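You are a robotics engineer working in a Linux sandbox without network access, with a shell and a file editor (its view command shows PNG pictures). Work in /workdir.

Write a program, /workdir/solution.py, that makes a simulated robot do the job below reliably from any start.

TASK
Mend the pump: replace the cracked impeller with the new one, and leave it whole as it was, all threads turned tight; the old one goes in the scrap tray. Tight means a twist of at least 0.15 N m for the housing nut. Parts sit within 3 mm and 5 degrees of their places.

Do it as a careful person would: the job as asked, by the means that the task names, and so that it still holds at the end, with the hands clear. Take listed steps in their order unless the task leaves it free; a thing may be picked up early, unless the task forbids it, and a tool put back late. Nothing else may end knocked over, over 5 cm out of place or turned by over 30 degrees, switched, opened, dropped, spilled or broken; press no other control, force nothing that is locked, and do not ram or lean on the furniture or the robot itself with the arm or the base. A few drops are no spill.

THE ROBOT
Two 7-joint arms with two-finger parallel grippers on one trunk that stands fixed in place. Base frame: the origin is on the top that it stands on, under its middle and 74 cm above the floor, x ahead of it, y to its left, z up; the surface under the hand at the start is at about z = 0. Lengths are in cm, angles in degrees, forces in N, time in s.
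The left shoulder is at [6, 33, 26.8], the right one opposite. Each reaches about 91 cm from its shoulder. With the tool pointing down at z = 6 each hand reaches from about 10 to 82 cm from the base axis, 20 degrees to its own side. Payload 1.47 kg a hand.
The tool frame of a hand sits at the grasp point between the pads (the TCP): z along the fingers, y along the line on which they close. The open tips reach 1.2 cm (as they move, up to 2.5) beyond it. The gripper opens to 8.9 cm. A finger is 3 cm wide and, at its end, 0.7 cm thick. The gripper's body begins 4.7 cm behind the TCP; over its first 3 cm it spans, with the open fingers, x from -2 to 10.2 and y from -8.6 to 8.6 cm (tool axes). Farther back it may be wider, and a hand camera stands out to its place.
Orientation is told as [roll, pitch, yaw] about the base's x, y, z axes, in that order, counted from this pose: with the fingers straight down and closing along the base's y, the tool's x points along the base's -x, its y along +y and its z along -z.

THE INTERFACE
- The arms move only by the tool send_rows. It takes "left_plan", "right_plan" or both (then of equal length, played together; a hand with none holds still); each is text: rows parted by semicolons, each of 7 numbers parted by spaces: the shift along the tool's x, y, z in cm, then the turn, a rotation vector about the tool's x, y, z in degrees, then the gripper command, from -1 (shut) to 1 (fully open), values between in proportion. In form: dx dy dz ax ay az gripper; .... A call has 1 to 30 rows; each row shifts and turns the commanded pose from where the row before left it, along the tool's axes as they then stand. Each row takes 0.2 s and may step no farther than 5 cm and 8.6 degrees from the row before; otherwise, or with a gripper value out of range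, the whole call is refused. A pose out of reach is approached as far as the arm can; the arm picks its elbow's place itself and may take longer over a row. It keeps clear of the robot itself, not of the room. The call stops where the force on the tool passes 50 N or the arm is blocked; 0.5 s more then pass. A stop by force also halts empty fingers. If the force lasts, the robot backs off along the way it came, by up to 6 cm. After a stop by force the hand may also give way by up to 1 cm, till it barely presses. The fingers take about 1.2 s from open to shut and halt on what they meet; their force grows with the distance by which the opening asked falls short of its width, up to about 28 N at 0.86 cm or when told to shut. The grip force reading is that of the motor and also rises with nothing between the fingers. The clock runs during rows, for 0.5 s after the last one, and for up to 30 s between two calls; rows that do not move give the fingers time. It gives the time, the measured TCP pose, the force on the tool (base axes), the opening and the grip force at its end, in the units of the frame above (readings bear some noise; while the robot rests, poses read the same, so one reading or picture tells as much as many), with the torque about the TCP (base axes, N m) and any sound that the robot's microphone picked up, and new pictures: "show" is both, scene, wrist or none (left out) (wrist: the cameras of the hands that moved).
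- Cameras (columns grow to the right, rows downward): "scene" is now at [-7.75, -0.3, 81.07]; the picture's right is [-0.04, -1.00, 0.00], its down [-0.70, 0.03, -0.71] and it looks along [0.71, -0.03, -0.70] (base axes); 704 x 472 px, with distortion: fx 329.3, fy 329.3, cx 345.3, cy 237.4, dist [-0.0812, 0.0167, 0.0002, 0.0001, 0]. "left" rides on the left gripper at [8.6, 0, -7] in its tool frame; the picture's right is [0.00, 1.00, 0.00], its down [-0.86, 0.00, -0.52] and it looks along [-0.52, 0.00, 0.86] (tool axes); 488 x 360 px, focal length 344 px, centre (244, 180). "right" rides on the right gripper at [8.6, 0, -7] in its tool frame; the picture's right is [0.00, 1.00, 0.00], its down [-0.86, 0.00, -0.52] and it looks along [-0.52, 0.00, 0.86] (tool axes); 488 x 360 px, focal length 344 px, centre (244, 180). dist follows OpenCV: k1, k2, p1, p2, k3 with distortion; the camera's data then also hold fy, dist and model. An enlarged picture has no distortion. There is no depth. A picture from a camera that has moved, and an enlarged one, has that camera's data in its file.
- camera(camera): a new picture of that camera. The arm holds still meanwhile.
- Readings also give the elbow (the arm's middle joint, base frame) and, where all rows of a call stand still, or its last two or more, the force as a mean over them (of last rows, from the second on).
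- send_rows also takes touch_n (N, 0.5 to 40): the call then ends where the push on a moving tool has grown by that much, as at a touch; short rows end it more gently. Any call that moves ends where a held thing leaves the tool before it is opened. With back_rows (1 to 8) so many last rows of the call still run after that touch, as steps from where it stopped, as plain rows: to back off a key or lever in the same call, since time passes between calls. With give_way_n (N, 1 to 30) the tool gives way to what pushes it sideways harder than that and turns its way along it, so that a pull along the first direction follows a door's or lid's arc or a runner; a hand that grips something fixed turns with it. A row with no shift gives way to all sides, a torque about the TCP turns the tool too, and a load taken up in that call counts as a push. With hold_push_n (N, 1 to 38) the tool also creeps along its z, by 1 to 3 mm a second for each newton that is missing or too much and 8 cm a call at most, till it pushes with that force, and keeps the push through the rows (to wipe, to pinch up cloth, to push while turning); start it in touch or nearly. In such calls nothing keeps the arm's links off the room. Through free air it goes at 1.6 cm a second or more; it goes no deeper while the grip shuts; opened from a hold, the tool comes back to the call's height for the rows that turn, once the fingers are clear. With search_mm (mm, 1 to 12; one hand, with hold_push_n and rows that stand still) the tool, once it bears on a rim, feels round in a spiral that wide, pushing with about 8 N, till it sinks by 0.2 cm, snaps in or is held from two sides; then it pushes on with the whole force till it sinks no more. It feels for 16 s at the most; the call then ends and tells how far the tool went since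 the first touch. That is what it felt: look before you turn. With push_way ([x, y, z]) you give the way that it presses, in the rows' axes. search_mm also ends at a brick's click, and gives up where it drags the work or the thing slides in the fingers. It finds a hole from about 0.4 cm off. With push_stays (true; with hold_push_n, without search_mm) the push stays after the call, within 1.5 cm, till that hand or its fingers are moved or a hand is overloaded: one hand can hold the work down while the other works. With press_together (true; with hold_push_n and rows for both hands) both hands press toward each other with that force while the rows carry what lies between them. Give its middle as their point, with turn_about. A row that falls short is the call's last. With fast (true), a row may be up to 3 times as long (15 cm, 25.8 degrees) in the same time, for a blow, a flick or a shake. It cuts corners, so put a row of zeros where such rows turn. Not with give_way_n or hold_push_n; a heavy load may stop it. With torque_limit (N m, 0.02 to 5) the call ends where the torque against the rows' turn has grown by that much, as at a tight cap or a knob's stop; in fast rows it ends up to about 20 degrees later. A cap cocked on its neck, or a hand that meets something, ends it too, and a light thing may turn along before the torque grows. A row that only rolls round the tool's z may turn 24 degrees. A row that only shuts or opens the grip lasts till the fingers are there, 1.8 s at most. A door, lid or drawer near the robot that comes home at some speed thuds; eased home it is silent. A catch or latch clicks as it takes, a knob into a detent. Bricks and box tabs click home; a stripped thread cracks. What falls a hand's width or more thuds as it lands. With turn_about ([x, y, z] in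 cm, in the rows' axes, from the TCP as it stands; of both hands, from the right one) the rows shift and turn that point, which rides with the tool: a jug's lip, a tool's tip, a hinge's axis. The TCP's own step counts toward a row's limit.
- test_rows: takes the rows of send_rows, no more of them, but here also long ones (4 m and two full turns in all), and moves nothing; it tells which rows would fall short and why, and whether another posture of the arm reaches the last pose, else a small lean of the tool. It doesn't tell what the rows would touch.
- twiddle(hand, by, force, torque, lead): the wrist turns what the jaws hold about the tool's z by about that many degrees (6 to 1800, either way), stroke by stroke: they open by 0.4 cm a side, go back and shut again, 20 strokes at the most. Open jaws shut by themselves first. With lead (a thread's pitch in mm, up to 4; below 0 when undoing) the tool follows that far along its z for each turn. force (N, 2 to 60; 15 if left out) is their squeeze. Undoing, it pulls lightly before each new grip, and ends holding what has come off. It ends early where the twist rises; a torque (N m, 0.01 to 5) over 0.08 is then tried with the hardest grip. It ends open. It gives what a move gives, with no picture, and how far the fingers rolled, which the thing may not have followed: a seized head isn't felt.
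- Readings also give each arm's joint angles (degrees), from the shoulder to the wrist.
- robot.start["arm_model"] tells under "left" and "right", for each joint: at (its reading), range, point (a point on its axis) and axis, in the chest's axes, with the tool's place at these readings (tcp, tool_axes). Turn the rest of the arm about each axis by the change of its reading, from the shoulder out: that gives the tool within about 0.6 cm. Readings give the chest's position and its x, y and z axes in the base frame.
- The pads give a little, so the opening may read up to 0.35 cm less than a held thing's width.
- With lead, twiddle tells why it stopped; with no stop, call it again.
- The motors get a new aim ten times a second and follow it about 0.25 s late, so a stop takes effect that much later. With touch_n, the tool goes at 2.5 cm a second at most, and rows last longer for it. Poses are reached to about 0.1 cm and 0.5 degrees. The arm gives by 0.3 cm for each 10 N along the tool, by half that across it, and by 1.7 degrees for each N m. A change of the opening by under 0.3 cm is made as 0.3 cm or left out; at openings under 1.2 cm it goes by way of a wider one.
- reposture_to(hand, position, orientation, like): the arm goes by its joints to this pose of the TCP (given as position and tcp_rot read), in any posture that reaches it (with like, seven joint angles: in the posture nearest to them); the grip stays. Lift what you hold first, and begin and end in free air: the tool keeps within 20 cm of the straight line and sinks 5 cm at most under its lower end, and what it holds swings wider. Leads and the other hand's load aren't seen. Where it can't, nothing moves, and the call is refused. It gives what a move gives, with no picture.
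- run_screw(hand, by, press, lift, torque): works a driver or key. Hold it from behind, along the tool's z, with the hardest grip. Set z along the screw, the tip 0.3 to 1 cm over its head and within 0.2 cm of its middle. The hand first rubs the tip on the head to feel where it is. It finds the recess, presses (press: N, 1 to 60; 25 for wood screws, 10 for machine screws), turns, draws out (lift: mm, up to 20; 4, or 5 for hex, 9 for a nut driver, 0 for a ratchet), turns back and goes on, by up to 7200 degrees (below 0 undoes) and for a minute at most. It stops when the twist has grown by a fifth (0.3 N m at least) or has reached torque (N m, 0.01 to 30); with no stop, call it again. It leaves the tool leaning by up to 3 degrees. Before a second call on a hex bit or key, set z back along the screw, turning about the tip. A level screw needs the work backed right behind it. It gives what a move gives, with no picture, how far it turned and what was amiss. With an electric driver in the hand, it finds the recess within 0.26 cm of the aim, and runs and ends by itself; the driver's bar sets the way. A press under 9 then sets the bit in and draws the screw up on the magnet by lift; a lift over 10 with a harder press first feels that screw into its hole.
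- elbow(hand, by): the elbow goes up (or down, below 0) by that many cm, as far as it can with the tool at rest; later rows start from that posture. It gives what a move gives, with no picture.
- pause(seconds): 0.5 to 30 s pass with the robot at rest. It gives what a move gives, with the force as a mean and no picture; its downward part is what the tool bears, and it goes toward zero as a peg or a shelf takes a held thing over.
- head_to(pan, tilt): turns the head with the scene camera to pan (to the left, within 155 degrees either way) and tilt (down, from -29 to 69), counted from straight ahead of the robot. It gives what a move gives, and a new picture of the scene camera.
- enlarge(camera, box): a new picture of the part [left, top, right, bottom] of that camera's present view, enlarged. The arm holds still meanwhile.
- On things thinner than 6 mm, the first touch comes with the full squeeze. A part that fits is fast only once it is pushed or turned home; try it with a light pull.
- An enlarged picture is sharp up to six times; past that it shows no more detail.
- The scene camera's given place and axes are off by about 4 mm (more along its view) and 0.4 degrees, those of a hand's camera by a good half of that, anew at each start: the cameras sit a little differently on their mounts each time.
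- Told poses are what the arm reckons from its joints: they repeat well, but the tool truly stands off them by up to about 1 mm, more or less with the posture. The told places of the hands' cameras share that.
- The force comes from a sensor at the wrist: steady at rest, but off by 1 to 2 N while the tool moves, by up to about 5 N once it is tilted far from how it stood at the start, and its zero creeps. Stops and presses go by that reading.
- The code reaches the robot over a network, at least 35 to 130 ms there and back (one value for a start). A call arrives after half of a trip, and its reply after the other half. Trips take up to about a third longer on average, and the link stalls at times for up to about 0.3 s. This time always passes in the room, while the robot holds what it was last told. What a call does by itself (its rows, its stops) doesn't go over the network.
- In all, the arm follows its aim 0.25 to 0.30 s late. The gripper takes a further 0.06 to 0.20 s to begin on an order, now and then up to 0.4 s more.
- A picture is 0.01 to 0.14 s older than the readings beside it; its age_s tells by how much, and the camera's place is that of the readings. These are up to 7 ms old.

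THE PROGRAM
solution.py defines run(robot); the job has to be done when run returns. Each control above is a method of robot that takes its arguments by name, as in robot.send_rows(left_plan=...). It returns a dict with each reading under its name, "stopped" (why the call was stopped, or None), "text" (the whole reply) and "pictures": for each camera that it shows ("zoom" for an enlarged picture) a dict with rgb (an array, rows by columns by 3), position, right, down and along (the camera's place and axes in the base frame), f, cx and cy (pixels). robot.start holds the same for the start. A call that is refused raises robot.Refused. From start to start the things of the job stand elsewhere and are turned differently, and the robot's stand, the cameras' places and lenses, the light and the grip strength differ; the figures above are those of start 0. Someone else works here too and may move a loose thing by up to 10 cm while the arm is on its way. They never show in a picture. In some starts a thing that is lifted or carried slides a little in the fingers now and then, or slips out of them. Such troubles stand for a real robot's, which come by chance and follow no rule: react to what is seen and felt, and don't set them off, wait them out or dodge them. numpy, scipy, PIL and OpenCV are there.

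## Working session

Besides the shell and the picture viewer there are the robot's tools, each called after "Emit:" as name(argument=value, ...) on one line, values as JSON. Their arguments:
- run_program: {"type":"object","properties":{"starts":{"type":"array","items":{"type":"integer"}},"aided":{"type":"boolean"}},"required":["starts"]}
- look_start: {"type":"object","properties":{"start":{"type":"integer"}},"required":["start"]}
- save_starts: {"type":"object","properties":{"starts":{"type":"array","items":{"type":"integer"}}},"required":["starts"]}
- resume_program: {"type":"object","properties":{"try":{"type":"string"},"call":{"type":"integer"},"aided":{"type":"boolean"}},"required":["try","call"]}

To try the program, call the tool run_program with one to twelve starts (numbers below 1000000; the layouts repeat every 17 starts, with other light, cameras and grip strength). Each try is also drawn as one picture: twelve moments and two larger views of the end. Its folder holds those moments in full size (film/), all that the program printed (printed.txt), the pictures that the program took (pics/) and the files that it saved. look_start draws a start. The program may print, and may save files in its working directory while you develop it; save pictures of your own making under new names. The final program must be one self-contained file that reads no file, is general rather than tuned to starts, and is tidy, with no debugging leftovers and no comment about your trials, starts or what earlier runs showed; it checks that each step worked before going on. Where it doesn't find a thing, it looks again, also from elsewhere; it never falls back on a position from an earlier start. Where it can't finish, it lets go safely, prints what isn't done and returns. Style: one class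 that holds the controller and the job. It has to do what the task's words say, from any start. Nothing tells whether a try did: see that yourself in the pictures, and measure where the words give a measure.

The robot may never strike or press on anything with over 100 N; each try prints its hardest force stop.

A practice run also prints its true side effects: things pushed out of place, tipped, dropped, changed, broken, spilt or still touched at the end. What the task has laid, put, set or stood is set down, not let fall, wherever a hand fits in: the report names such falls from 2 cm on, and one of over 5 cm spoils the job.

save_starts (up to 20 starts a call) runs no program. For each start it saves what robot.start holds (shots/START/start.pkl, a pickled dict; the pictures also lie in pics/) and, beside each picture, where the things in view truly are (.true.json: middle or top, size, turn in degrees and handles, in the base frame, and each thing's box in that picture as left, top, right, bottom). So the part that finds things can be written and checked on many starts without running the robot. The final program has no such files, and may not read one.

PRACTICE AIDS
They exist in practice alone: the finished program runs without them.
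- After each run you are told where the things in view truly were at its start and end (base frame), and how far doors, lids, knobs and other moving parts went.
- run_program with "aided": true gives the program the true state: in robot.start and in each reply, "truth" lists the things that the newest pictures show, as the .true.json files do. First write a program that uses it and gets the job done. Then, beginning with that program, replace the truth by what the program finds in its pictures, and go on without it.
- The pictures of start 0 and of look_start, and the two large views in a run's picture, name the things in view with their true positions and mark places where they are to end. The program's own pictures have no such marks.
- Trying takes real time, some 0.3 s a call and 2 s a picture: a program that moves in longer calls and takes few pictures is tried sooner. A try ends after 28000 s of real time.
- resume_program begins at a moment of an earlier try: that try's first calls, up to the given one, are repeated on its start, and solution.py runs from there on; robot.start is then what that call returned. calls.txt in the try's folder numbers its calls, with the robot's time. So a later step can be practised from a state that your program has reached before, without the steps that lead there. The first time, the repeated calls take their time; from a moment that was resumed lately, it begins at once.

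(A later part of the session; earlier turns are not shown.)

```bash
cd /workdir && cat src/geo.py src/shapes.py
```

```text
"""Mends the pump: nuts and housing off, impeller swapped, housing and nuts back on.

Lengths are in cm and angles in degrees. A pose, of a hand or of a part, is
[x, y, z, yaw, lean about x, lean about y]; a hand's yaw counts whole turns.
A part's pose is that of the middle of its foot.
"""
from functools import partial
from itertools import product

import cv2
import numpy as np
from scipy.spatial.transform import Rotation

SIDE = {'left': 1, 'right': -1}
UP = np.array([0., 0., 1.])
FLIP = np.diag([-1., 1., -1.])      # the tool's axes at yaw 0, fingers down
ALL, LEVEL, FLAT = [0, 1, 2, 3, 4, 5], [0, 1, 2, 3], [0, 1, 3]     # the free terms of a fit
TRAVEL, PARKED = 20., 33.           # heights of the TCP: over the kit, over everything
OPEN_PLACE = (32., 0.)              # ahead of the trunk, where either hand can turn freely
ROLL = 145                          # how far the wrist rolls to either side of its middle
MAP_MIDDLE, MAP_HALF, CELL = (45., 0.), 65., .5
SURE = .93                          # the share of confirmed edges that leaves no doubt
TOPPLED = 50                        # the tilt from which a part has to be stood up
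ATTEMPTS = 8


# ---------------------------------------------------------------- geometry

def turn(vector):
    return Rotation.from_rotvec(vector, degrees=True).as_matrix()


def heading(angle):
    return np.stack([np.cos(np.radians(angle)), np.sin(np.radians(angle))], -1)


def bearing(vector):
    return np.degrees(np.arctan2(vector[1], vector[0]))


def nearest(angle, to, period=360.):
    """The angle, shifted by whole periods to lie nearest to another."""
    return angle - period * np.round((angle - to) / period)


def apart(a, b):
    return float(np.hypot(a[0] - b[0], a[1] - b[1]))


def pose_at(place, z, yaw=0., lean=(0., 0.)):
    return np.array([place[0], place[1], z, yaw, lean[0], lean[1]], float)


def raised(pose, by):
    return pose + [0, 0, by, 0, 0, 0]


def backed(pose, by):
    """The pose moved along its own upward axis."""
    return pose + np.r_[by * axes(pose)[:, 2], 0, 0, 0]


def axes(pose):
    return turn([pose[4], pose[5], 0]) @ turn([0, 0, pose[3]])


def tilt(pose):
    return float(np.hypot(pose[4], pose[5]))


def pose_of(place, rotation, yaw_near=0.):
    hinge = np.cross(UP, rotation[:, 2])
    sine = np.linalg.norm(hinge)
    lean = (hinge / sine if sine > 1e-9 else np.array([1., 0, 0])) \
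        * np.degrees(np.arctan2(sine, rotation[2, 2]))
    yaw = bearing(turn(lean).T @ rotation[:, 0])
    return pose_at(place, place[2], nearest(yaw, yaw_near), lean)


def compose(a, b):
    """Pose b, given in the frame of pose a, in the frame that a is given in."""
    return pose_of(a[:3] + axes(a) @ b[:3], axes(a) @ axes(b), a[3] + b[3])


def inverse(pose):
    return pose_of(-pose[:3] @ axes(pose), axes(pose).T, -pose[3])


def finger_reach(width):
    """How far the finger tips stand beyond the TCP at this opening."""
    return float(np.interp(width, [0, 2.2, 3.6, 5.3, 6.7, 8.9], [2.47, 2.56, 2.49, 2.27, 1.98, 1.29]))


def shoulder(hand):
    return np.array([6., 33. * SIDE[hand], 26.8])


def middle_yaw(hand, place):
    """The yaw that puts the wrist's roll in the middle of its range at this place."""
    return bearing(place[:2] - shoulder(hand)[:2]) + 180 * SIDE[hand]


def wound(hand, pose):
    """The pose with its yaw brought into the wrist's range."""
    return pose_at(pose, pose[2], nearest(pose[3], middle_yaw(hand, pose)), pose[4:])


def carried_to(hand, pose, place, z):
    """An upright pose at that place with about the same roll of the wrist."""
    roll = np.clip(pose[3] - middle_yaw(hand, pose), -ROLL, ROLL)
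    return pose_at(place, z, middle_yaw(hand, place) + roll)


def swung(pose, vector, about):
    """The pose turned by a rotation vector about a point."""
    rotation = turn(vector)
    return pose_of(about[:3] + rotation @ (pose[:3] - about[:3]), rotation @ axes(pose), pose[3] + vector[2])


def leaned(hand, pose, by, about):
    """The pose leaned toward the shoulder, about a point."""
    return swung(pose, [*(-by * heading(middle_yaw(hand, pose) - 90)), 0], about)


def wrist(hand, pose):
    """Where the forearm ends."""
    axis, out = axes(pose)[:, 2], np.r_[-heading(middle_yaw(hand, pose)), 0]
    aside = out - axis * (axis @ out)
    return pose[:3] + 24.7 * axis - 7.6 * aside / np.linalg.norm(aside)


def stretch(hand, pose):
    """How far the wrist lies beyond an easy reach; the arm gives out at about 4."""
    return np.linalg.norm(wrist(hand, pose) - shoulder(hand)) - 60


def strain(hand, pose):
    """How awkward the pose is for the arm: 0 is easy, 10 or more is at its limit."""
    near = 30 - apart(pose, shoulder(hand))
    twist = abs(pose[3] - middle_yaw(hand, pose)) - ROLL
    camera = pose[:3] + axes(pose) @ [-9, 0, 8]
    cramp = 24 - min(apart(camera, post) for post in (*map(shoulder, SIDE), (0, 0)))
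    return np.maximum([stretch(hand, pose), near, twist, cramp], 0) ** 2 @ [1 / 2, 1 / 8, 1 / 40, 1 / 16]


def lofted(hand, pose):
    """The pose drawn back to the height for travel, and leaned as far as the arm needs to reach that."""
    rise = max(0, TRAVEL - pose[2])
    pose = backed(pose, rise / axes(pose)[2, 2]) if tilt(pose) < 45 else raised(pose, rise + 3 * (rise > 0))
    while stretch(hand, pose) > 2 and tilt(pose) < 40:
        pose = leaned(hand, pose, 3, pose[:3])
    return pose


def place_strain(hand, place):
    """How awkward it is for the arm to reach down to the place."""
    return min(strain(hand, pose_at(place, 14, middle_yaw(hand, place) + roll)) for roll in (-90, 0, 90))


def line(start, end, step, degrees=8.3):
    change = end - start
    angle = np.linalg.norm(change[3:]) * (1 + max(0, tilt(start) - 5, tilt(end) - 5) / 200)
    count = int(np.ceil(max(1, np.linalg.norm(change[:3]) / step, angle / degrees)))
    return [start + change * (k + 1) / count for k in range(count)]


def arc(hand, start, end, step):
    """Poses from start to end along a bow round the shoulder."""
    ends = [[apart(pose, shoulder(hand)), bearing(pose[:2] - shoulder(hand)[:2])] for pose in (start, end)]
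    swing = np.radians(abs(ends[1][1] - ends[0][1])) * max(ends[0][0], ends[1][0])
    length = np.linalg.norm([swing, ends[1][0] - ends[0][0], end[2] - start[2]])
    count = max(len(line(start, end, step)), int(np.ceil(length / step)))
    return [np.r_[shoulder(hand)[:2] + radius * heading(angle), pose[2:]] for (radius, angle), pose
            in zip(np.linspace(*ends, count + 1)[1:], np.linspace(start, end, count + 1)[1:])]


def route(hand, start, goal, step):
    """Poses from start to goal that pass over the kit and end slowly."""
    near, poses = backed(goal, .3), [start]
    if apart(start, goal) > 2 or abs(start[3] - goal[3]) > 20:
        up, over = lofted(hand, start), lofted(hand, near)
        poses += line(start, up, step)
        if abs(up[2] - over[2]) > 8:
            low = min(up, over, key=lambda pose: pose[2])
            inward = max(0, apart(low, shoulder(hand)) - 50) * heading(middle_yaw(hand, low))
            poses += arc(hand, up, pose_at(low[:2] + inward, max(up[2], over[2]), low[3]), step)
        poses += arc(hand, poses[-1], over, step)
    return poses[1:] + line(poses[-1], near, step) + [goal, goal]


def thinned(poses, count):
    """No more than that many of the poses: the corners of their path and an even spread."""
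    poses = np.array(poses)
    while len(poses) > count:
        steps, skips = (np.linalg.norm((poses[k:] - poses[:-k]) * [1, 1, 1, .3, .3, .3], axis=1) for k in (1, 2))
        poses = np.delete(poses, 1 + np.argmin(steps[1:] + steps[:-1] - .97 * skips), 0)
    return poses


def rows_text(poses, width):
    """The rows that lead through the poses, from the first on, with this opening."""
    rows = []
    for start, end in zip(poses, poses[1:]):
        tool = axes(start) @ FLIP
        spin = Rotation.from_matrix(tool.T @ axes(end) @ FLIP).as_rotvec(degrees=True)
        rows.append([*((end[:3] - start[:3]) @ tool), *spin, np.clip(width / 4.45 - 1, -1, 1)])
    return ';'.join(' '.join('%.4f' % number for number in row) for row in rows)


def hand_points(width):
    """Points on the underside of the hand, in the frame of its pose."""
    half = width / 2
    finger = [(x, side * y, z) for side in (1, -1) for x, y, z in
              [(x, y, -finger_reach(width)) for x in (-1, 1) for y in (half, half + .8)]
              + [(x, y, z) for x in (-1.5, 1.5) for y, z in ((half + 1.5, 0), (half + 4.2, 3.5))]]
    body = [(x, y, z) for x in (-11, -7, -3, 2) for y in (-4.5, 0, 4.5) for z in (4.7, 9)]
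    neck = [(*(5 * heading(angle)), z) for angle in range(0, 360, 60) for z in (11, 16, 21)]
    return np.array(finger + body + neck, float)


def lowest(shape, pose):
    """The height of the shape's lowest point."""
    up = axes(pose)[2]
    return pose[2] + min((outline @ up[:2]).min() + min(bottom * up[2], top * up[2]) for outline, bottom, top in shape)


def gaps(shape, pose, points):
    """About how far each point lies outside the shape; below 0 inside."""
    local = (points - pose[:3]) @ axes(pose)
    return np.min([(local @ normals.T - limits).max(1) for normals, limits in map(faces, shape)], 0)


def faces(prism):
    outline, bottom, top = prism
    side = np.roll(outline, -1, 0) - outline
    normals = side[:, ::-1] * [1, -1] / np.linalg.norm(side, axis=1, keepdims=True)
    return (np.vstack([np.c_[normals, np.zeros(len(side))], UP, -UP]),
            np.r_[(normals * outline).sum(1), top, -bottom])


# ---------------------------------------------------------------- the kit's shapes
# A shape is a list of upright convex prisms (outline, bottom, top); one without height is a mark.

def disc(radius, bottom, top, at=(0, 0)):
    return radius * heading(np.arange(0, 360, 10)) + at, bottom, top


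def ring(radius, z, at=(0, 0)):
    return disc(radius, z + .02, z + .02, at)


def block(x, y, bottom, top, yaw=0.):
    corners = np.array([[x[0], y[0]], [x[1], y[0]], [x[1], y[1]], [x[0], y[1]]])
    return corners @ turn([0, 0, yaw])[:2, :2].T, bottom, top


def flange(corner, bottom, top):
    return np.vstack([stud + corner * heading(bearing(stud) + np.linspace(-60, 60, 9))
                      for stud in STUDS]), bottom, top


def shifted(shape, at, z):
    return [(outline + at, bottom + z, top + z) for outline, bottom, top in shape]


def fingers(width):
    """The fingers in the frame of the hand's pose."""
    sections = (1.2, .9, -finger_reach(width), 1), (1.5, 1.4, -.3, 4), (1.5, 3, 2.8, 6)
    return [block((-half, half), sorted([side * width / 2, side * (width / 2 + thick)]), bottom, top)
            for side in (1, -1) for half, thick, bottom, top in sections]


BOARD_TOP = .9
STUDS = 4.6 * heading(np.array([0., 120., 240.]))
PITCH = .1
# Heights over the pump's foot.
PLATE_TOP, SHAFT_TOP, NUT_SEAT, STUD_TOP = 6.6, 8.6, 9.7, 10.9

# Twists on a nut in N m: it bears on the housing, it is surely tight, it has had enough.
SNUG, TIGHT, ENOUGH = .11, .2, .25

NUT = [disc(1.1, .7, 1.92), disc(.79, 0, .7), ring(.315, 1.92), disc(.315, -.02, .1)]
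HOUSING = [disc(3.06, 0, 2.45), flange(.89, 2.45, 3.1), disc(1.09, 3.4, 4.75), ring(1.39, 3.1)] \
    + [ring(.37, 3.1, stud) for stud in STUDS]
IMPELLER = [disc(1.3, 0, 2.2), ring(.82, 2.2), ring(.64, 2.19)] \
    + [block((1.2, 2.2), (-.16, .16), 0, 2.2, yaw) for yaw in range(0, 360, 45)] \
    + [disc(.225, 0, 2.2, 2.28 * heading(yaw)) for yaw in range(0, 360, 45)]
BARE_PUMP = [block((-6.5, 6.5), (-8, 8), 0, 2), flange(.89, 5.9, 6.5), disc(2.95, 6.5, PLATE_TOP),
             disc(.58, PLATE_TOP, SHAFT_TOP)] \
    + [disc(.3, 6.5, STUD_TOP - .3, stud) for stud in STUDS] \
    + [disc(.2, STUD_TOP - .3, STUD_TOP, stud) for stud in STUDS]
TRAY = [(np.vstack([corner + 1.2 * heading(yaw + np.linspace(0, 90, 7)) for corner, yaw in
                    (((4.3, 5.3), 0), ((-4.3, 5.3), 90), ((-4.3, -5.3), 180), ((4.3, -5.3), 270))]), 0, 2.8)]

# What the hand has to keep clear of.
PUMP_BULK = [BARE_PUMP[0], block((-3, 3), (-8, 8), 0, 6), flange(1.2, 0, 11.7)]
TRAY_BULK = [block((-5.5, 5.5), (-6.5, 6.5), 0, .4)] \
    + [block((5.1, 5.5), (-6.5, 6.5), 0, 2.8, yaw) for yaw in (0, 180)] \
    + [block((6.1, 6.5), (-5.5, 5.5), 0, 2.8, yaw) for yaw in (90, 270)]

NUTS = ['first nut', 'second nut', 'third nut']
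# period: of the yaw (0: round); grip and waist: the heights of the TCP and of the gripped band over
# the foot; width: across that band; opening: of the fingers as they come; tilts: in which it may lie.
KINDS = {
    'nut': dict(shape=NUT, bulk=[disc(1.2, 0, 1.9)], radius=1.2, height=1.9, period=0,
                grip=3.1, waist=1.3, width=2.2, opening=4.2, tilts=(0, 64, 90, 180)),
    'housing': dict(shape=HOUSING, bulk=[flange(.9, 0, 4.8)], radius=5.5, height=4.8, period=120,
                    grip=6., waist=4.2, width=2.15, opening=4.4, tilts=(0, 18, 45, 90)),
    'impeller': dict(shape=IMPELLER, bulk=[disc(2.5, 0, 2.2)], radius=2.5, height=2.2, period=45,
                     grip=2.65, waist=1.1, width=4.85, opening=6.6, tilts=(0, 18, 45, 90)),
    'tray': dict(shape=TRAY, bulk=TRAY_BULK, radius=8.5, height=2.8, period=180, opening=8.9),
    'pump': dict(shape=BARE_PUMP, bulk=PUMP_BULK, radius=8., height=11.6, period=360, opening=8.9),
}


def kind(name):
    return KINDS[name.split()[-1]]


def middle_of(name, pose):
    return backed(pose, kind(name)['height'] / 2)[:3]
```

```bash
cd /workdir && cat src/vision.py dev/build.py dev/shim.py dev/ed.py dev/ev.py dev/mkdrop.py dev/drop.py dev/rec.py
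```

```text
# ---------------------------------------------------------------- seeing
# A view is a dict: a picture with its camera's place ('eye') and axes, and the shapes that
# stand in the way ('covers', each with its pose).

def view_of(picture, mount=np.zeros(6), covers=()):
    frame = np.column_stack([picture['right'], picture['down'], picture['along']]).astype(float)
    told = dict(picture, eye=np.array(picture['position'], float), frame=frame, covers=list(covers),
                image=cv2.GaussianBlur(np.sqrt(np.float32(picture['rgb']) + 10), (0, 0), .8))
    return remounted(told, mount)


def remounted(view, mount):
    """The view with its camera shifted and turned about its own axes."""
    return dict(view, eye=view['eye'] + view['frame'] @ mount[:3], frame=view['frame'] @ turn(mount[3:]))


def project(view, points):
    local = (np.asarray(points, float) - view['eye']) @ view['frame']
    x, y = np.moveaxis(local[..., :2] / np.maximum(local[..., 2:], .1), -1, 0)
    if view.get('dist') is not None:
        k1, k2, p1, p2, k3 = view['dist']
        r2 = np.minimum(x * x + y * y, 3)
        bulge = 1 + r2 * (k1 + r2 * (k2 + r2 * k3))
        x, y = (x * bulge + 2 * p1 * x * y + p2 * (r2 + 2 * x * x),
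                y * bulge + 2 * p2 * x * y + p1 * (r2 + 2 * y * y))
    return np.stack([view['cx'] + view['f'] * x, view['cy'] + view.get('fy', view['f']) * y], -1)


def in_frame(view, pixels, margin=3):
    size = np.array(view['rgb'].shape[1::-1])
    return ((pixels > margin) & (pixels < size - margin)).all(-1)


def sample(image, pixels):
    return cv2.remap(image, np.float32(pixels - .5), None, cv2.INTER_LINEAR, borderMode=cv2.BORDER_REPLICATE)


def ground(centre, z, half, cell):
    """A square grid of points at height z, indexed [x, y]."""
    steps = np.arange(-round(half / cell), round(half / cell) + 1) * cell
    x, y = np.meshgrid(centre[0] + steps, centre[1] + steps, indexing='ij')
    return np.stack([x, y, np.full_like(x, z)], -1)


def blocked(prism, points, eye):
    """Which of the points the prism hides from the eye."""
    normals, limits = faces(prism)
    room, rate = limits - points @ normals.T, (eye - points) @ normals.T + 1e-12
    enter = np.where(rate < 0, room / rate, 0).max(1)
    leave = np.where(rate > 0, room / rate, 1).min(1)
    return np.maximum(enter, 0) < leave


def seen_edges(view, shape, pose, gap=.15):
    """Points on the edges that the view shows of the shape, and their directions, in its frame."""
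    rotation = axes(pose)
    eye = (view['eye'] - pose[:3]) @ rotation
    found = []
    for owner, (outline, bottom, top) in enumerate(shape):
        side = np.roll(outline, -1, 0) - outline
        length = np.linalg.norm(side, axis=1)
        facing = (side[:, ::-1] * [1, -1] * (eye[:2] - outline)).sum(1) > 0
        ends = np.cumsum(length)
        along = np.arange(gap / 2, ends[-1], gap)
        k = np.searchsorted(ends, along)
        way = side[k] / length[k, None]
        place = outline[k] + way * (along - ends[k] + length[k])[:, None]
        rims = [(top - .01, eye[2] > top), (bottom + .01, eye[2] < bottom)]
        for z, in_sight in rims if top > bottom else rims[:1]:
            found += [[*p, z, *w, 0, owner] for p, w, front in zip(place, way, facing[k])
                      if in_sight or front and top > bottom]
        found += [[*corner, z, 0, 0, 1, owner] for corner in outline[facing != np.roll(facing, 1)]
                  for z in np.arange(bottom + gap, top - gap / 2, gap)]
    found = np.array(found)
    points, world = found[:, :3], found[:, :3] @ rotation.T + pose[:3]
    keep = in_frame(view, project(view, world))
    for owner, prism in enumerate(shape):
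        if prism[2] > prism[1]:
            keep &= ~blocked(prism, points, eye) | (found[:, 6] == owner)
    for cover, at in view['covers']:
        for prism in cover:
            keep &= ~blocked(prism, (world - at[:3]) @ axes(at), (view['eye'] - at[:3]) @ axes(at))
    return points[keep], found[keep, 3:6]


def best_matches(view, shape, poses, radius, cell=.08, count=1):
    """Slides each of the poses over the level within the radius; gives the best (score, pose) pairs."""
    size = max(np.abs(prism[0]).max() for prism in shape) + 3
    level = np.mean([p[2] + max(prism[2] for prism in shape) * axes(p)[2, 2] * .8 for p in poses])
    grid = ground(poses[0], level, radius + size, cell)
    pixels = project(view, grid)
    scale = cell * view['f'] / np.linalg.norm(view['eye'] - poses[0][:3])
    flat = sample(cv2.GaussianBlur(view['image'], (0, 0), .4 * scale), pixels)
    gx, gy = cv2.Sobel(flat, -1, 0, 1, scale=1 / 8), cv2.Sobel(flat, -1, 1, 0, scale=1 / 8)
    field = np.dstack([(gx * gx - gy * gy).sum(2), 2 * (gx * gy).sum(2)])
    field *= (in_frame(view, pixels) / ((gx * gx + gy * gy).sum(2) + .1))[..., None]
    field = cv2.GaussianBlur(np.float32(field), (0, 0), .8)
    n = round(size / cell)
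    offsets = ground((0, 0), 0, (len(grid) // 2 - n) * cell, cell)
    matches = []
    for pose in poses:
        points, ways = seen_edges(view, shape, pose, 2 * cell)
        if len(points) < 10:
            continue
        rays = np.stack([points, points + .01 * ways]) @ axes(pose).T + pose[:3] - view['eye']
        start, end = (view['eye'] + rays * ((level - view['eye'][2]) / rays[..., 2:]))[..., :2]
        cells = np.round((start - poses[0][:2]) / cell).astype(int)
        inside = (np.abs(cells) <= n).all(1)
        template = np.zeros((2 * n + 1, 2 * n + 1, 2), np.float32)
        np.add.at(template, tuple(cells[inside].T + n),
                  -heading(2 * bearing((end - start)[inside].T)) / len(points))
        score = cv2.matchTemplate(field, template, cv2.TM_CCORR)
        score[np.linalg.norm(offsets, axis=2) > radius] = -1
        for _ in range(count):
            peak = np.unravel_index(score.argmax(), score.shape)
            matches.append((float(score[peak]), pose + [*offsets[peak], 0, 0, 0]))
            score[np.linalg.norm(offsets - offsets[peak], axis=2) < 1] = -1
    return sorted(matches, key=lambda match: -match[0])


def edge_marks(view, shape, pose, reach):
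    """Pairs the shape's edge points with the picture's edges that lie within reach of them."""
    points, ways = seen_edges(view, shape, pose)
    if len(points) < 12:
        return None
    world = points @ axes(pose).T + pose[:3]
    pixels = project(view, world)
    along = project(view, world + .01 * ways @ axes(pose).T) - pixels
    along /= np.linalg.norm(along, axis=1, keepdims=True) + 1e-12
    across = along[:, ::-1] * [1, -1]
    scale = view['f'] / ((world - view['eye']) @ view['frame'][:, 2])
    span = max(2.5, reach * scale.mean())
    steps = np.arange(-np.ceil(span) - 1, np.ceil(span) + 1.1, .5)
    line = pixels[:, None] + steps[:, None] * across[:, None]
    profile = sum(sample(view['image'], line + k * along[:, None]) for k in (-1, 0, 1)) / 3
    slope = np.linalg.norm(np.gradient(profile, .5, axis=1), axis=2)
    before, middle, after = slope[:, :-2], slope[:, 1:-1], slope[:, 2:]
    peak = (middle >= before) & (middle > after) & (middle > .15)
    merit = peak * middle / (middle + .6) * np.exp(-(steps[1:-1] / span) ** 2)
    at = np.arange(len(points)), merit.argmax(1)
    bend = np.minimum(before[at] - 2 * middle[at] + after[at], -1e-6)
    offset = steps[1:-1][at[1]] + np.clip((before[at] - after[at]) / bend / 4, -.25, .25)
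    weight = peak[at] * middle[at] / (middle[at] + .4)
    return points, pixels + offset[:, None] * across, across / scale[:, None], weight


def fit(views, shape, pose, free, reaches=(.3, .15, .08, .05), calibrate=False):
    """Draws the shape onto the edges in the views, by the free terms of its pose and, on request,
    the camera's mount. Gives the pose, the share of its edges that are confirmed, and the mount."""
    pose, mount = np.array(pose, float), np.zeros(6)

    def unpack(change):
        step = np.zeros(6)
        step[free] = change[:len(free)]
        rotation = turn(step[[4, 5, 3]]) @ axes(pose)
        return (pose_of(pose[:3] + step[:3], rotation, pose[3]),
                mount + change[len(free):] if calibrate else mount)

    def misses(at, on):
        rotation = axes(at)
        return np.concatenate([
            ((project(remounted(view, on), points @ rotation.T + at[:3]) - pixels) * across).sum(1)
            for view, (points, pixels, across, _) in zip(views, marks)])

    size = len(free) + 6 * calibrate
    stiffness = np.r_[np.full(len(free), 1e-4), np.full(6 * calibrate, .3)]
    for reach in reaches:
        marks = [edge_marks(remounted(view, mount), shape, pose, reach) for view in views]
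        if any(mark is None for mark in marks):
            return pose, 0., mount
        weight = np.concatenate([mark[3] for mark in marks])
        miss, change = misses(pose, mount), np.zeros(size)
        slopes = np.column_stack([(misses(*unpack(step)) - miss) * 100 for step in np.eye(size) / 100])
        pull = stiffness * np.r_[np.zeros(len(free)), mount][:size]
        for spread in reach * np.array([1, .5, .3, .3, .3]):
            trust = weight / (1 + ((miss + slopes @ change) / spread) ** 2)
            change = -np.linalg.solve(slopes.T * trust @ slopes + np.diag(stiffness),
                                      slopes.T @ (trust * miss) + pull)
        pose, mount = unpack(change)
    return pose, float(np.mean((np.abs(misses(pose, mount)) < .06) & (weight > 0))), mount


def colours(view, grid):
    """Hue (degrees), saturation and value at the grid's points; the value is 0 outside the picture."""
    pixels = project(view, grid)
    rgb = sample(np.float32(view['rgb']), pixels) * in_frame(view, pixels)[..., None]
    return np.moveaxis(cv2.cvtColor(np.float32(rgb / 255), cv2.COLOR_RGB2HSV), 2, 0)


def coloured(name, hue, saturation, value):
    """Where a thing of that name could be, by its colour."""
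    if name == 'board':
        return (hue > 85) & (hue < 185) & (saturation > .07) & (value > .12)
    if name == 'tray':
        return ((hue < 13) | (hue > 340)) & (saturation > .45) & (value > .2)
    if name == 'new impeller':
        return (hue > 200) & (hue < 250) & (saturation > .3) & (value > .1)
    if name == 'old impeller':
        return (value > 0) & (value < .36) & (saturation < .6)
    if name in NUTS:
        return (value > .15) & (saturation < .38)
    return (hue > 13) & (hue < 50) & (saturation > .35)


def morphed(mask, how, cells):
    kernel = cv2.getStructuringElement(cv2.MORPH_ELLIPSE, (cells, cells))
    return cv2.morphologyEx(np.uint8(mask), how, kernel) > 0


def patches(mask):
    """The mask's connected patches, the largest first."""
    count, labels, stats, _ = cv2.connectedComponentsWithStats(np.uint8(mask))
    return [labels == k + 1 for k in np.argsort(-stats[1:, cv2.CC_STAT_AREA])[:40]]


def hull(mask):
    outline = cv2.convexHull(cv2.findNonZero(np.uint8(mask)))
    return cv2.fillConvexPoly(np.zeros(mask.shape, np.uint8), outline, 1) > 0


def room_within(mask):
    return cv2.distanceTransform(np.uint8(mask), cv2.DIST_L2, 5) * CELL


import sys, base64, zlib, argparse
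p = argparse.ArgumentParser(); p.add_argument('--final', action='store_true'); p.add_argument('--ck'); p.add_argument('--first', type=int, default=0); p.add_argument('--last', type=int, default=99); p.add_argument('--extra'); p.add_argument('--watch', default='')
a = p.parse_args()
s = ''.join(open(f'/workdir/src/{f}.py').read() for f in ('geo', 'shapes', 'vision', 'job'))
if not a.final:
    s += '\nRESUME = %r\nFIRST, LAST = %d, %d\nWATCH = %r\n' % (base64.b64encode(zlib.compress(open(a.ck, 'rb').read())).decode() if a.ck else None, a.first, a.last, a.watch.split())
    s += open('/workdir/dev/shim.py').read()
    if a.extra: s += open(a.extra).read()
compile(s, 'solution.py', 'exec')
open('/workdir/solution.py', 'w').write(s)


# ================= development shim (not part of the final program)
import pickle, traceback, os, time, sys
np.set_printoptions(precision=2, suppress=True, linewidth=200)
_log = open('log.txt', 'w'); _n = [0]; _pic = [0]; _seen = set()
def L(*a):
    _log.write(' '.join(str(np.round(x, 3)) if isinstance(x, (float, np.floating)) else str(x) for x in a) + '\n'); _log.flush()
class Spy:
    def __init__(s, robot): s.r = robot; s.start = robot.start; s.Refused = robot.Refused; s.m = None; s.truth = robot.start.get('truth')
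    def __getattr__(s, name):
        def f(**k):
            r = getattr(s.r, name)(**k); _n[0] += 1
            if r.get('truth') and name in ('enlarge', 'camera'):
                t = r['truth']; t = t['things'] if isinstance(t, dict) else t
                now = ['%s %s t%s y%s' % (x['name'], x['centre'], x.get('tilt'), x.get('yaw')) for x in t if 'centre' in x]
                new = [x for x in now if x not in _seen]; _seen.update(new)
                if new: L('    TRUTH', '; '.join(new))
            if name in ('enlarge', 'camera'): return r
            h = k.get('hand') or ('left' if 'left_plan' in k else 'right')
            skip = ('left_', 'right_', 'chest', 'head', 'clock', 'right joints', 'left joints', 'stops so far')
            extra = [l.replace('the force on the tool changed by as much as was asked; the commanded pose now lies on the row', 'TOUCH|').split('|')[0][:200] for l in r['text'].split('\n') if l and not l.startswith(skip)]
            if name == 'test_rows':
                if 'short' in r['text']: L('   test', extra)
                return r
            o = {a: b for a, b in k.items() if 'plan' not in a and a != 'hand'}
            L('  ', _n[0], name[:4], r['clock'], h[0], r[h+'_position'], r[h+'_tcp_rot'], 'F', r[h+'_wrist_force'], 'Tz', r[h+'_wrist_torque'][2], 'w', r[h+'_width'], 'j7', r[h+'_joint angles'][6], ('foot %.2f' % (compose(pose_of(np.array(r[h+'_position']), Rotation.from_euler('xyz', r[h+'_tcp_rot'], degrees=True).as_matrix()), s.m.grasp)[2] - s.m.seat_pose(s.m.held)[2])) if s.m and s.m.held else '', o or '', extra or '')
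            return r
        return f
def _wrap(name, show=False):
    f = getattr(PumpMender, name)
    def g(self, *a, **k):
        L('>', name, *[x for x in a if isinstance(x, (str, float, int))])
        r = f(self, *a, **k)
        if name == 'see_held': L('    grasp', self.grasp)
        if name == 'calibrate': L('    mount', self.mount[self.hand])
        if name == 'foot_height': L('    foot', float(r))
        if name == 'choose': L('    goal', r, 'cost', float(self.cost(r, a[1])) if r is not None else '')
        if name in ('roll_range', 'feel_twist', 'see_fitted'): L('    ->', name, np.array(r))
        return r
    setattr(PumpMender, name, g)
for _name in vars(PumpMender).copy():
    if _name in 'see_held calibrate choose put_on see_pump find pick_up set_down let_go survey roll_range feel_twist ease see_fitted look_round inspect check_seated press_home run_down unscrew pull_off'.split() + WATCH: _wrap(_name)
_match = PumpMender.match
def _m(self, view, name, guesses, radius, *a, **k):
    t = time.time(); pose, q = _match(self, view, name, guesses, radius, *a, **k); guess = guesses[0]
    _pic[0] += 1
    L('    match', _pic[0], name, 'r', radius, pose, 'q %.2f' % q, 'moved', pose[:3]-guess[:3], '%.1fs' % (time.time()-t), 'n', len(guesses))
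    keep = {a: b for a, b in view.items() if a not in ('image', 'rgb')}
    keep['jpg'] = cv2.imencode('.jpg', view['rgb'], [1, 97])[1]
    with open('fits.pkl', 'ab') as f: pickle.dump(dict(n=_pic[0], view=keep, name=name, shape=self.shape_of(name), guess=guess, pose=pose, q=q, radius=radius, grasp=self.grasp, held=self.held, lying=dict(self.lying), fitted=set(self.fitted), count=len(guesses), hand=self.measured(self.hand) if self.hand else None), f)
    return pose, q
PumpMender.match = _m
def _save(m, k):
    d = {a: b for a, b in vars(m).items() if a not in ('robot', 'state', 'scene', 'grid')}
    d['lens'] = {h: ({a: b for a, b in v.items() if a not in ('image', 'rgb')}, p) for h, (v, p) in m.lens.items()}
    for a in ('board_room', 'free_room'):
        if d[a] is not None: d[a] = np.packbits(d[a] > 0)
    pickle.dump(d, open('ck%02d.pkl' % k, 'wb'))
def run(robot):
    spy = Spy(robot)
    if RESUME:
        import base64, zlib
        m = PumpMender.__new__(PumpMender); vars(m).update(pickle.loads(zlib.decompress(base64.b64decode(RESUME))))
        m.robot, m.state, m.grid, m.scene = spy, dict(robot.start), ground(MAP_MIDDLE, BOARD_TOP, MAP_HALF, CELL), None
        for v, _ in m.lens.values(): v['rgb'] = np.zeros((360, 488, 3), np.uint8)
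        n = len(m.grid)
        for a in ('board_room', 'free_room'): k = np.unpackbits(getattr(m, a))[:n*n].reshape(n, n) > 0; setattr(m, a, room_within(k) - room_within(~k) * (a == 'board_room'))
    else:
        m = PumpMender(spy)
    spy.m = m; vars(m).setdefault('snags', [])
    try:
        DRIVE(m)
    except Exception as e:
        L('EXC', traceback.format_exc()); print('EXC', repr(e), traceback.format_exc()[-300:] if not isinstance(e, (RuntimeError, LookupError)) or isinstance(e, (KeyError, IndexError)) else '')
    print('end', m.state['clock'])
_print = print
def print(*a):
    _print(*a); L('PRINT', *a)
    e = sys.exc_info()[1]
    if isinstance(e, (KeyError, IndexError)): _print(traceback.format_exc()[-500:])
def DRIVE(m):
    for k, step in enumerate(m.steps()):
        if k < FIRST: continue
        if k > LAST: break
        L('== step', k, step[0], 'call', _n[0], 'clock', m.state['clock']); _save(m, k)
        if not m.attempt(*step): print('GAVE UP', k); break
def sub(path, a, b):
    path = '/workdir/src/%s.py' % path
    s = open(path).read(); assert s.count(a) == 1, (path, a, s.count(a)); open(path, 'w').write(s.replace(a, b))
def method(name, text, path='job'):
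    """Replaces the def of that name (up to the next def, comment rule or class end)."""
    import re
    path = '/workdir/src/%s.py' % path
    s = open(path).read()
    m = re.search(r'^( *)def %s\(.*?(?=\n+(?:\1def |\1@|\1# ----|def |# ----|[A-Z_]+[ ,].*=)|\n*\Z)' % name, s, re.S | re.M)
    assert m, name
    open(path, 'w').write(s[:m.start()] + text.strip('\n') + s[m.end():] if text else s[:m.start()] + s[m.end():].lstrip('\n'))
import sys, re, numpy as np
# unusual events: shifts in the fingers, things found elsewhere, weak matches, stops
for d in sys.argv[1:]:
    out = []; prev = ''; step = ''; call = ''
    for l in open(d + '/log.txt'):
        if l.startswith('== step'): step = l.split()[2]
        m = re.match(r'\s+(\d+) send', l)
        if m: call = m[1]
        m = re.match(r'\s+match (\d+) (.*?) r (\S+) \[(.*?)\] q (\S+) moved \[(.*?)\]', l)
        if m:
            mv = np.array(m[6].split(), float); q = float(m[5]); p = np.array(m[4].split(), float)
            if prev.startswith('> see_held') and (np.linalg.norm(mv) > .3 or q < .8): out.append('s%s c%s #%s held %s %s q%.2f lean %s' % (step, call, m[1], m[2], mv, q, p[4:].round()))
            elif int(step) > 0 and not prev.startswith('> see_held') and (np.hypot(*mv[:2]) > .7 or q < .72): out.append('s%s c%s #%s %s r%s %s q%.2f' % (step, call, m[1], m[2], m[3], mv[:2].round(1), q))
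        if l.startswith('PRINT') and 'end' not in l[:10]: out.append('s%s c%s %s' % (step, call, l[6:].strip().split(': ')[-1]))
        if ' send ' in l and re.search(r"\['(?!stopped in row \d+ \(\w+ hand\): (TOUCH|the torque))(?!the \w+ tool went)", l): out.append('s%s c%s %s' % (step, call, l[l.rindex("['"):].strip()[:90]))
        if not l.startswith('    TRUTH'): prev = l
    seen = []; [seen.append(o) for o in out if o not in seen]
    print(d.split('/')[-1], ' | '.join(seen[:14]))
import sys
# usage: mkdrop.py "SALT, RANGE, LEAN, DROPS" "python list of steps"
open('/tmp/x.py','w').write('SALT, RANGE, LEAN, DROPS = %s\n' % sys.argv[1] + open('/workdir/dev/drop.py').read() + ('''
def DRIVE(m):
    steps = m.steps()
    for k, step in enumerate(%s):
        L('== step', k, step[0], 'call', _n[0]); _save(m, k)
        if not m.attempt(*step): print('GAVE UP', k); return
''' % sys.argv[2] if len(sys.argv) > 2 else ''))
# practice only: opens the fingers while carrying, to try the recovery
_send = PumpMender.send
_rng = [None]; _lift = dict(name=None, path=0, at=0, count={})
def _s(self, poses, **options):
    if _rng[0] is None: _rng[0] = np.random.default_rng(int(self.lens['left'][0]['image'].sum() + self.aim['left'][0] * 1e3) + SALT)
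    d = _lift
    if not self.held or self.held in self.fitted: d['name'] = None
    elif not options and self.held in DROPS and tilt(self.grasp) < 15:
        if d['name'] != self.held:
            n = d['count'][self.held] = d['count'].get(self.held, 0) + 1
            d.update(name=self.held, path=0, at=_rng[0].uniform(*RANGE) if n in DROPS[self.held] else 1e9)
        last = self.pose
        for k, p in enumerate(poses):
            step = np.linalg.norm((p - last)[:3])
            if d['path'] + step > d['at']:
                cut = last + (p - last) * (d['at'] - d['path']) / step; d['at'] = 1e9
                _send(self, list(poses[:k]) + [cut])
                if cut[2] > 12 and LEAN:
                    for _ in range(5):
                        g = swung(cut, [*(_rng[0].uniform(*LEAN) * heading(_rng[0].uniform(0, 360))), 0], cut)
                        if self.cost(g, self.held) < 8 and self.reaches(line(cut, g, 3)): _send(self, line(cut, g, 3)); break
                L('DROP', self.held, self.held_pose); name, self.held = self.held, None
                self.grip(kind(name)['width'] + 1.2); self.grip(0); self.held = name
                self.call('enlarge', camera='scene', box=[0, 0, 704, 472])
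                return _send(self, [self.pose])
            d['path'] += step; last = p
    return _send(self, poses, **options)
PumpMender.send = _s
import sys, re
# the log from the first drop on, in short
d = sys.argv[1]; key = sys.argv[2] if len(sys.argv) > 2 else 'nut'; on = False; n = 0; skip = 0
for l in open(d + '/log.txt'):
    if l.startswith('DROP') or 'slipped' in l or 'left the' in l: on = True
    if not on: continue
    l = re.sub(r' +', ' ', l.strip()).replace('first nut ', '').replace('housing nut ', '')
    if l.startswith('TRUTH'):
        t = [x for x in l[6:].split('; ') if (x.startswith('[') if key == 'nut' else key in x) and not re.search(r', 11\.5\] t0', x)]
        if t: print('  T', '; '.join(t))
    elif l.startswith('match') and ' pump ' not in l:
        if float(re.search(r' q (\S+)', l)[1]) > .7: print('  ', re.sub(r'moved \[.*?\] \S+ ', '', l[6:]))
    elif l.startswith('PRINT'): print('PRINT', l.split(': ')[-1])
    elif l.startswith(('DROP', 'goal', '> set_down', '> look_round', 'EXC', '==')): print(l[:150])
    elif 'out of reach' in l or 'stopped' in l and "'touch_n': 2}" not in l: print(re.sub(r'Tz.*?j7', 'j7', l).replace('stopped in ', '')[:190])
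```

```bash
cd /workdir && ls runs | tail -20; ls runs/032* ; sed -n '/development shim/,$p' solution.py | tail -45; cat runs/032*/log.txt | head -60
```

```text
029_start132
029_start133
030_start123
030_start130
030_start131
030_start132
030_start133
031_start105
031_start108
031_start134
031_start135
031_start136
031_start137
031_start138
031_start139
031_start140
031_start141
031_start205
031_start210
032_start139
calls.txt
film
film.png
log.txt
pics
printed.txt
solution.py
    else:
        m = PumpMender(spy)
    spy.m = m; vars(m).setdefault('snags', [])
    try:
        DRIVE(m)
    except Exception as e:
        L('EXC', traceback.format_exc()); print('EXC', repr(e), traceback.format_exc()[-300:] if not isinstance(e, (RuntimeError, LookupError)) or isinstance(e, (KeyError, IndexError)) else '')
    print('end', m.state['clock'])
_print = print
def print(*a):
    _print(*a); L('PRINT', *a)
    e = sys.exc_info()[1]
    if isinstance(e, (KeyError, IndexError)): _print(traceback.format_exc()[-500:])
def DRIVE(m):
    for k, step in enumerate(m.steps()):
        if k < FIRST: continue
        if k > LAST: break
        L('== step', k, step[0], 'call', _n[0], 'clock', m.state['clock']); _save(m, k)
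        if not m.attempt(*step): print('GAVE UP', k); break
def DRIVE(m):
    print('start', m.state['right_joint angles'], m.state['left_joint angles'])
    for m.hand in SIDE: m.park()
    print('parked', m.state['right_joint angles'], m.state['left_joint angles'])
    m.call('head_to', pan=-20, tilt=60)
    m.hand = 'left'
    m.go(pose_at((32, -10), 24, 107))
    def freedom():
        out = []
        for place in ((23.7, -24), (23.7, -16), (26,-20)):
          for z in (13.7, 22):
            ok = []
            for yaw in range(-45, 270, 22):
                g = pose_at(place, z, yaw); a = pose_at((32, -10), 24, yaw)
                ok.append('+' if m.reaches(line(m.pose, a, 4) + line(a, g, 4)) else '-')
            out.append(''.join(ok))
        return out
    print(freedom())
    j = np.array(m.state['right_joint angles'])
    for j1 in (60, 20, -20, -50):
        like = j + [j1 - j[0], 0, j[0] - j1, 0, 0, 0, 0]
        try:
            r = m.call('reposture_to', hand='right', position=m.state['right_position'], orientation=m.state['right_tcp_rot'], like=[float(x) for x in like])
        except Exception as e: print(j1, e); continue
        m.call('camera', camera='scene')
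        print(j1, m.state['right_joint angles'], m.state['right_elbow'], freedom())
PRINT start [-54.7, -34.2, 23.7, 121.2, 13.1, 90.6, 145.3] [48.4, 5.9, 1.9, 95.9, -0.2, 78.2, -129.7]
   2 send 5.7 l [25.25, 55.96, 33.11] [0.1, 0.0, 100.1] F [-0.2, 0.0, 0.0] Tz 0.0 w 8.88 j7 -107.1   
   4 send 8.1 r [25.28, -55.97, 32.97] [0.0, -0.1, -14.9] F [0.0, -0.1, 0.1] Tz 0.0 w 8.88 j7 138.6   
PRINT parked [-63.6, -35.7, 9.7, 131.5, 5.8, 83.8, 138.6] [-4.4, -43.0, -30.5, 130.2, -20.3, 88.8, -107.1]
   5 head 9.2 r [25.29, -55.96, 32.98] [0.0, -0.1, -14.9] F [0.1, 0.0, 0.1] Tz 0.01 w 8.88 j7 138.6  {'pan': -20, 'tilt': 60} 
   7 send 15.6 l [32.0, -9.96, 24.01] [0.0, 0.0, 107.1] F [-0.1, -0.1, 0.1] Tz 0.0 w 8.88 j7 -12.1   
   test ['left hand would fall short: row 15, 16 (row 15: the arm would meet the other arm; short by 1.9 cm and 0.0 degrees; no clear posture reaches the last pose from here; it does with the tool turned by [-2']
   test ['left hand would fall short: row 12, 13 (row 12: the arm would meet the other arm; short by 2.6 cm and 0.0 degrees; no clear posture reaches the last pose from here; it does with the tool turned by [11']
   test ['left hand would fall short: row 24 (row 24: the arm would meet the other arm; short by 2.7 cm and 0.0 degrees; no clear posture reaches the last pose from here; it does with the tool turned by [-11.0,']
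   test ['left hand would fall short: row 18, 19 (row 18: the arm would meet the other arm; short by 0.7 cm and 0.0 degrees; no clear posture reaches the last pose from here; it does with the tool turned by [-3']
   test ['left hand would fall short: row 15, 16 (row 15: the arm would meet the other arm; short by 3.1 cm and 0.0 degrees; no clear posture reaches the last pose from here; it does with the tool turned by [-1']
   test ['left hand would fall short: row 12, 13 (row 12: the arm would meet the other arm; short by 2.7 cm and 0.0 degrees; no clear posture reaches the last pose from here; it does with the tool turned by [-2']
   test ['left hand would fall short: row 8 (row 8: the arm would meet the other arm; short by 1.8 cm and 0.0 degrees; no clear posture reaches the last pose from here; it does with the tool turned by [-30.0, 2']
   test ['left hand would fall short: row 6 (row 6: the arm would meet the other arm; short by 3.3 cm and 0.0 degrees; no clear posture reaches the last pose from here; it does with the tool turned by [-27.0, 1']
   test ['left hand would fall short: row 8 (row 8: the arm would meet the other arm; short by 3.3 cm and 0.0 degrees; no clear posture reaches the last pose from here; it does with the tool turned by [1.0, 15.']
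   test ['left hand would fall short: row 24 (row 24: the arm would meet the other arm; short by 1.4 cm and 0.0 degrees; no clear posture reaches the last pose from here; it does with the tool turned by [-12.0,']
   test ['left hand would fall short: row 11 (row 11: the arm would meet the other arm; short by 1.2 cm and 0.0 degrees; no clear posture reaches the last pose from here; it does with the tool turned by [-15.0,']
   test ['left hand would fall short: row 14 (row 14: the arm would meet the other arm; short by 1.8 cm and 0.0 degrees; no clear posture reaches the last pose from here; it does with the tool turned by [-14.0,']
   test ['left hand would fall short: row 11 (row 11: the arm would meet the other arm; short by 1.6 cm and 0.0 degrees; no clear posture reaches the last pose from here; it does with the tool turned by [-10.0,']
PRINT ['+++--++++++++++', '-+---+---+++++-', '+++++++++++++++', '++++-++++++++++', '+++++++++++++++', '+++--++++++++++']
   98 repo 30.0 r [25.28, -55.95, 33.02] [-0.1, -0.2, -15.0] F [-0.1, -0.1, 0.1] Tz 0.0 w 8.88 j7 134.0  {'position': [25.29, -55.97, 32.98], 'orientation': [0.0, -0.1, -14.9], 'like': [59.99999999999999, -35.7, -113.89999999999999, 131.5, 5.8, 83.8, 138.6]} 
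    TRUTH impeller [18.7, -7.6, 2.0] t0 y93.0; pump housing [27.2, -20.0, 9.9] t0 y-90.0; housing nut [30.6, -20.0, 11.5] t0 y-90.0; housing nut [23.7, -16.0, 11.5] t0 y-90.0; housing nut [23.7, -24.0, 11.5] t0 y-90.0; scrap tray [30.8, -2.4, 2.3] t0 y5.0; water pump body [26.0, -20.0, 6.4] t0 y-90.0; water pump kit board [28.0, -20.0, 0.5] t0 y-90.0; water pump leaflet [55.2, 7.9, 13.3] t0 y-91.0; striped t-shirt [56.8, -33.0, 3.9] tNone yNone; white washing basket [57.7, -32.0, 4.5] t0 y-90.0
PRINT 60 [106.5, 37.2, -163.4, 131.4, 10.0, 84.5, 134.0] [3.51, -19.41, 53.21] ['+++++++++++++++', '+++++++++++++++', '+++++++++++++++', '+++++++++++++++', '+++++++++++++++', '+++++++++++++++']
   190 repo 43.5 r [25.23, -55.92, 32.99] [0.0, -0.2, -15.0] F [-0.1, -0.3, 0.0] Tz 0.0 w 8.88 j7 164.7  {'position': [25.28, -55.95, 33.02], 'orientation': [-0.1, -0.2, -15.0], 'like': [19.999999999999993, -35.7, -73.89999999999999, 131.5, 5.8, 83.8, 138.6]} 
PRINT 20 [-10.1, -41.4, -27.2, 130.9, -17.6, 87.1, 164.7] [-10.0, -32.59, 51.92] ['+++++++++++++++', '+++++++++++++++', '+++++++++++++++', '+++++++++++++++', '+++++++++++++++', '+++++++++++++++']
   282 repo 54.4 r [25.24, -55.93, 32.98] [0.0, -0.1, -14.9] F [0.0, -0.3, 0.2] Tz 0.0 w 8.88 j7 156.4  {'position': [25.23, -55.92, 32.99], 'orientation': [0.0, -0.2, -15.0], 'like': [-20.0, -35.7, -33.900000000000006, 131.5, 5.8, 83.8, 138.6]} 
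   test ['left hand would fall short: row 19 (row 19: the arm would meet the other arm; short by 2.5 cm and 0.0 degrees; no clear posture reaches the last pose from here; it does with the tool turned by [-15.0,']
   test ['left hand would fall short: row 16 (row 16: the arm would meet the other arm; short by 3.4 cm and 0.0 degrees; another posture of the arm reaches the last pose)']
   test ['left hand would fall short: row 19 (row 19: the arm would meet the other arm; short by 1.2 cm and 0.0 degrees; no clear posture reaches the last pose from here; it does with the tool turned by [-10.0,']
   test ['left hand would fall short: row 16 (row 16: the arm would meet the other arm; short by 0.7 cm and 0.0 degrees; no clear posture reaches the last pose from here; it does with the tool turned by [-14.0,']
PRINT -20 [-25.8, -37.3, -17.1, 131.4, -10.3, 84.7, 156.4] [-7.1, -28.42, 53.11] ['++--+++++++++++', '++--+++++++++++', '+++++++++++++++', '+++++++++++++++', '+++++++++++++++', '+++++++++++++++']
   374 repo 65.3 r [25.29, -55.91, 33.0] [0.0, -0.1, -14.9] F [0.0, -0.1, 0.2] Tz 0.0 w 8.88 j7 144.2  {'position': [25.24, -55.93, 32.98], 'orientation': [0.0, -0.1, -14.9], 'like': [-50.0, -35.7, -3.900000000000002, 131.5, 5.8, 83.8, 138.6]} 
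   test ['left hand would fall short: row 19 (row 19: the arm would meet the other arm; short by 2.3 cm and 0.0 degrees; no clear posture reaches the last pose from here; it does with the tool turned by [-15.0,']
   test ['left hand would fall short: row 15, 16 (row 15: the arm would meet the other arm; short by 2.6 cm and 0.0 degrees; no clear posture reaches the last pose from here; it does with the tool turned by [-2']
   test ['left hand would fall short: row 12, 13 (row 12: the arm would meet the other arm; short by 2.5 cm and 0.0 degrees; no clear posture reaches the last pose from here; it does with the tool turned by [1.']
   test ['left hand would fall short: row 24 (row 24: the arm would meet the other arm; short by 0.5 cm and 0.0 degrees; no clear posture reaches the last pose from here; it does with the tool turned by [-11.0,']
   test ['left hand would fall short: row 21 (row 21: the arm would meet the other arm; short by 0.5 cm and 0.0 degrees; no clear posture reaches the last pose from here; it does with the tool turned by [-14.0,']
   test ['left hand would fall short: row 18, 19 (row 18: the arm would meet the other arm; short by 1.0 cm and 0.0 degrees; no clear posture reaches the last pose from here; it does with the tool turned by [-2']
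   test ['left hand would fall short: row 15, 16 (row 15: the arm would meet the other arm; short by 2.0 cm and 0.0 degrees; no clear posture reaches the last pose from here; it does with the tool turned by [-1']
   test ['left hand would fall short: row 13 (row 13: the arm would meet the other arm; short by 3.3 cm and 0.0 degrees; no clear posture reaches the last pose from here; it does with the tool turned by [-10.0,']
   test ['left hand would fall short: row 8 (row 8: the arm would meet the other arm; short by 1.8 cm and 0.0 degrees; no clear posture reaches the last pose from here; it does with the tool turned by [-10.0, 1']
   test ['left hand would fall short: row 6 (row 6: the arm would meet the other arm; short by 2.9 cm and 0.0 degrees; no clear posture reaches the last pose from here; it does with the tool turned by [-5.0, 14']
   test ['left hand would fall short: row 8 (row 8: the arm would meet the other arm; short by 1.5 cm and 0.0 degrees; no clear posture reaches the last pose from here; it does with the tool turned by [-10.0, 1']
   test ['left hand would fall short: row 24 (row 24: the arm would meet the other arm; short by 1.2 cm and 0.0 degrees; no clear posture reaches the last pose from here; it does with the tool turned by [2.0, 1']
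   test ['left hand would fall short: row 14 (row 14: the arm would meet the other arm; short by 0.4 cm and 0.0 degrees; no clear posture reaches the last pose from here; it does with the tool turned by [-14.0,']
   test ['left hand would fall short: row 11 (row 11: the arm would meet the other arm; short by 0.9 cm and 0.0 degrees; no clear posture reaches the last pose from here; it does with the tool turned by [-15.0,']
   test ['left hand would fall short: row 14 (row 14: the arm would meet the other arm; short by 0.9 cm and 0.0 degrees; no clear posture reaches the last pose from here; it does with the tool turned by [-14.0,']
PRINT -50 [-51.6, -35.2, 1.2, 131.6, 0.8, 83.5, 144.2] [-1.71, -23.1, 53.8] ['++---++++++++++', '-----+---+++++-', '+++++++++++++++', '+++--++++++++++', '+++++++++++++++', '+++-+++++++++++']
PRINT end 65.3
```

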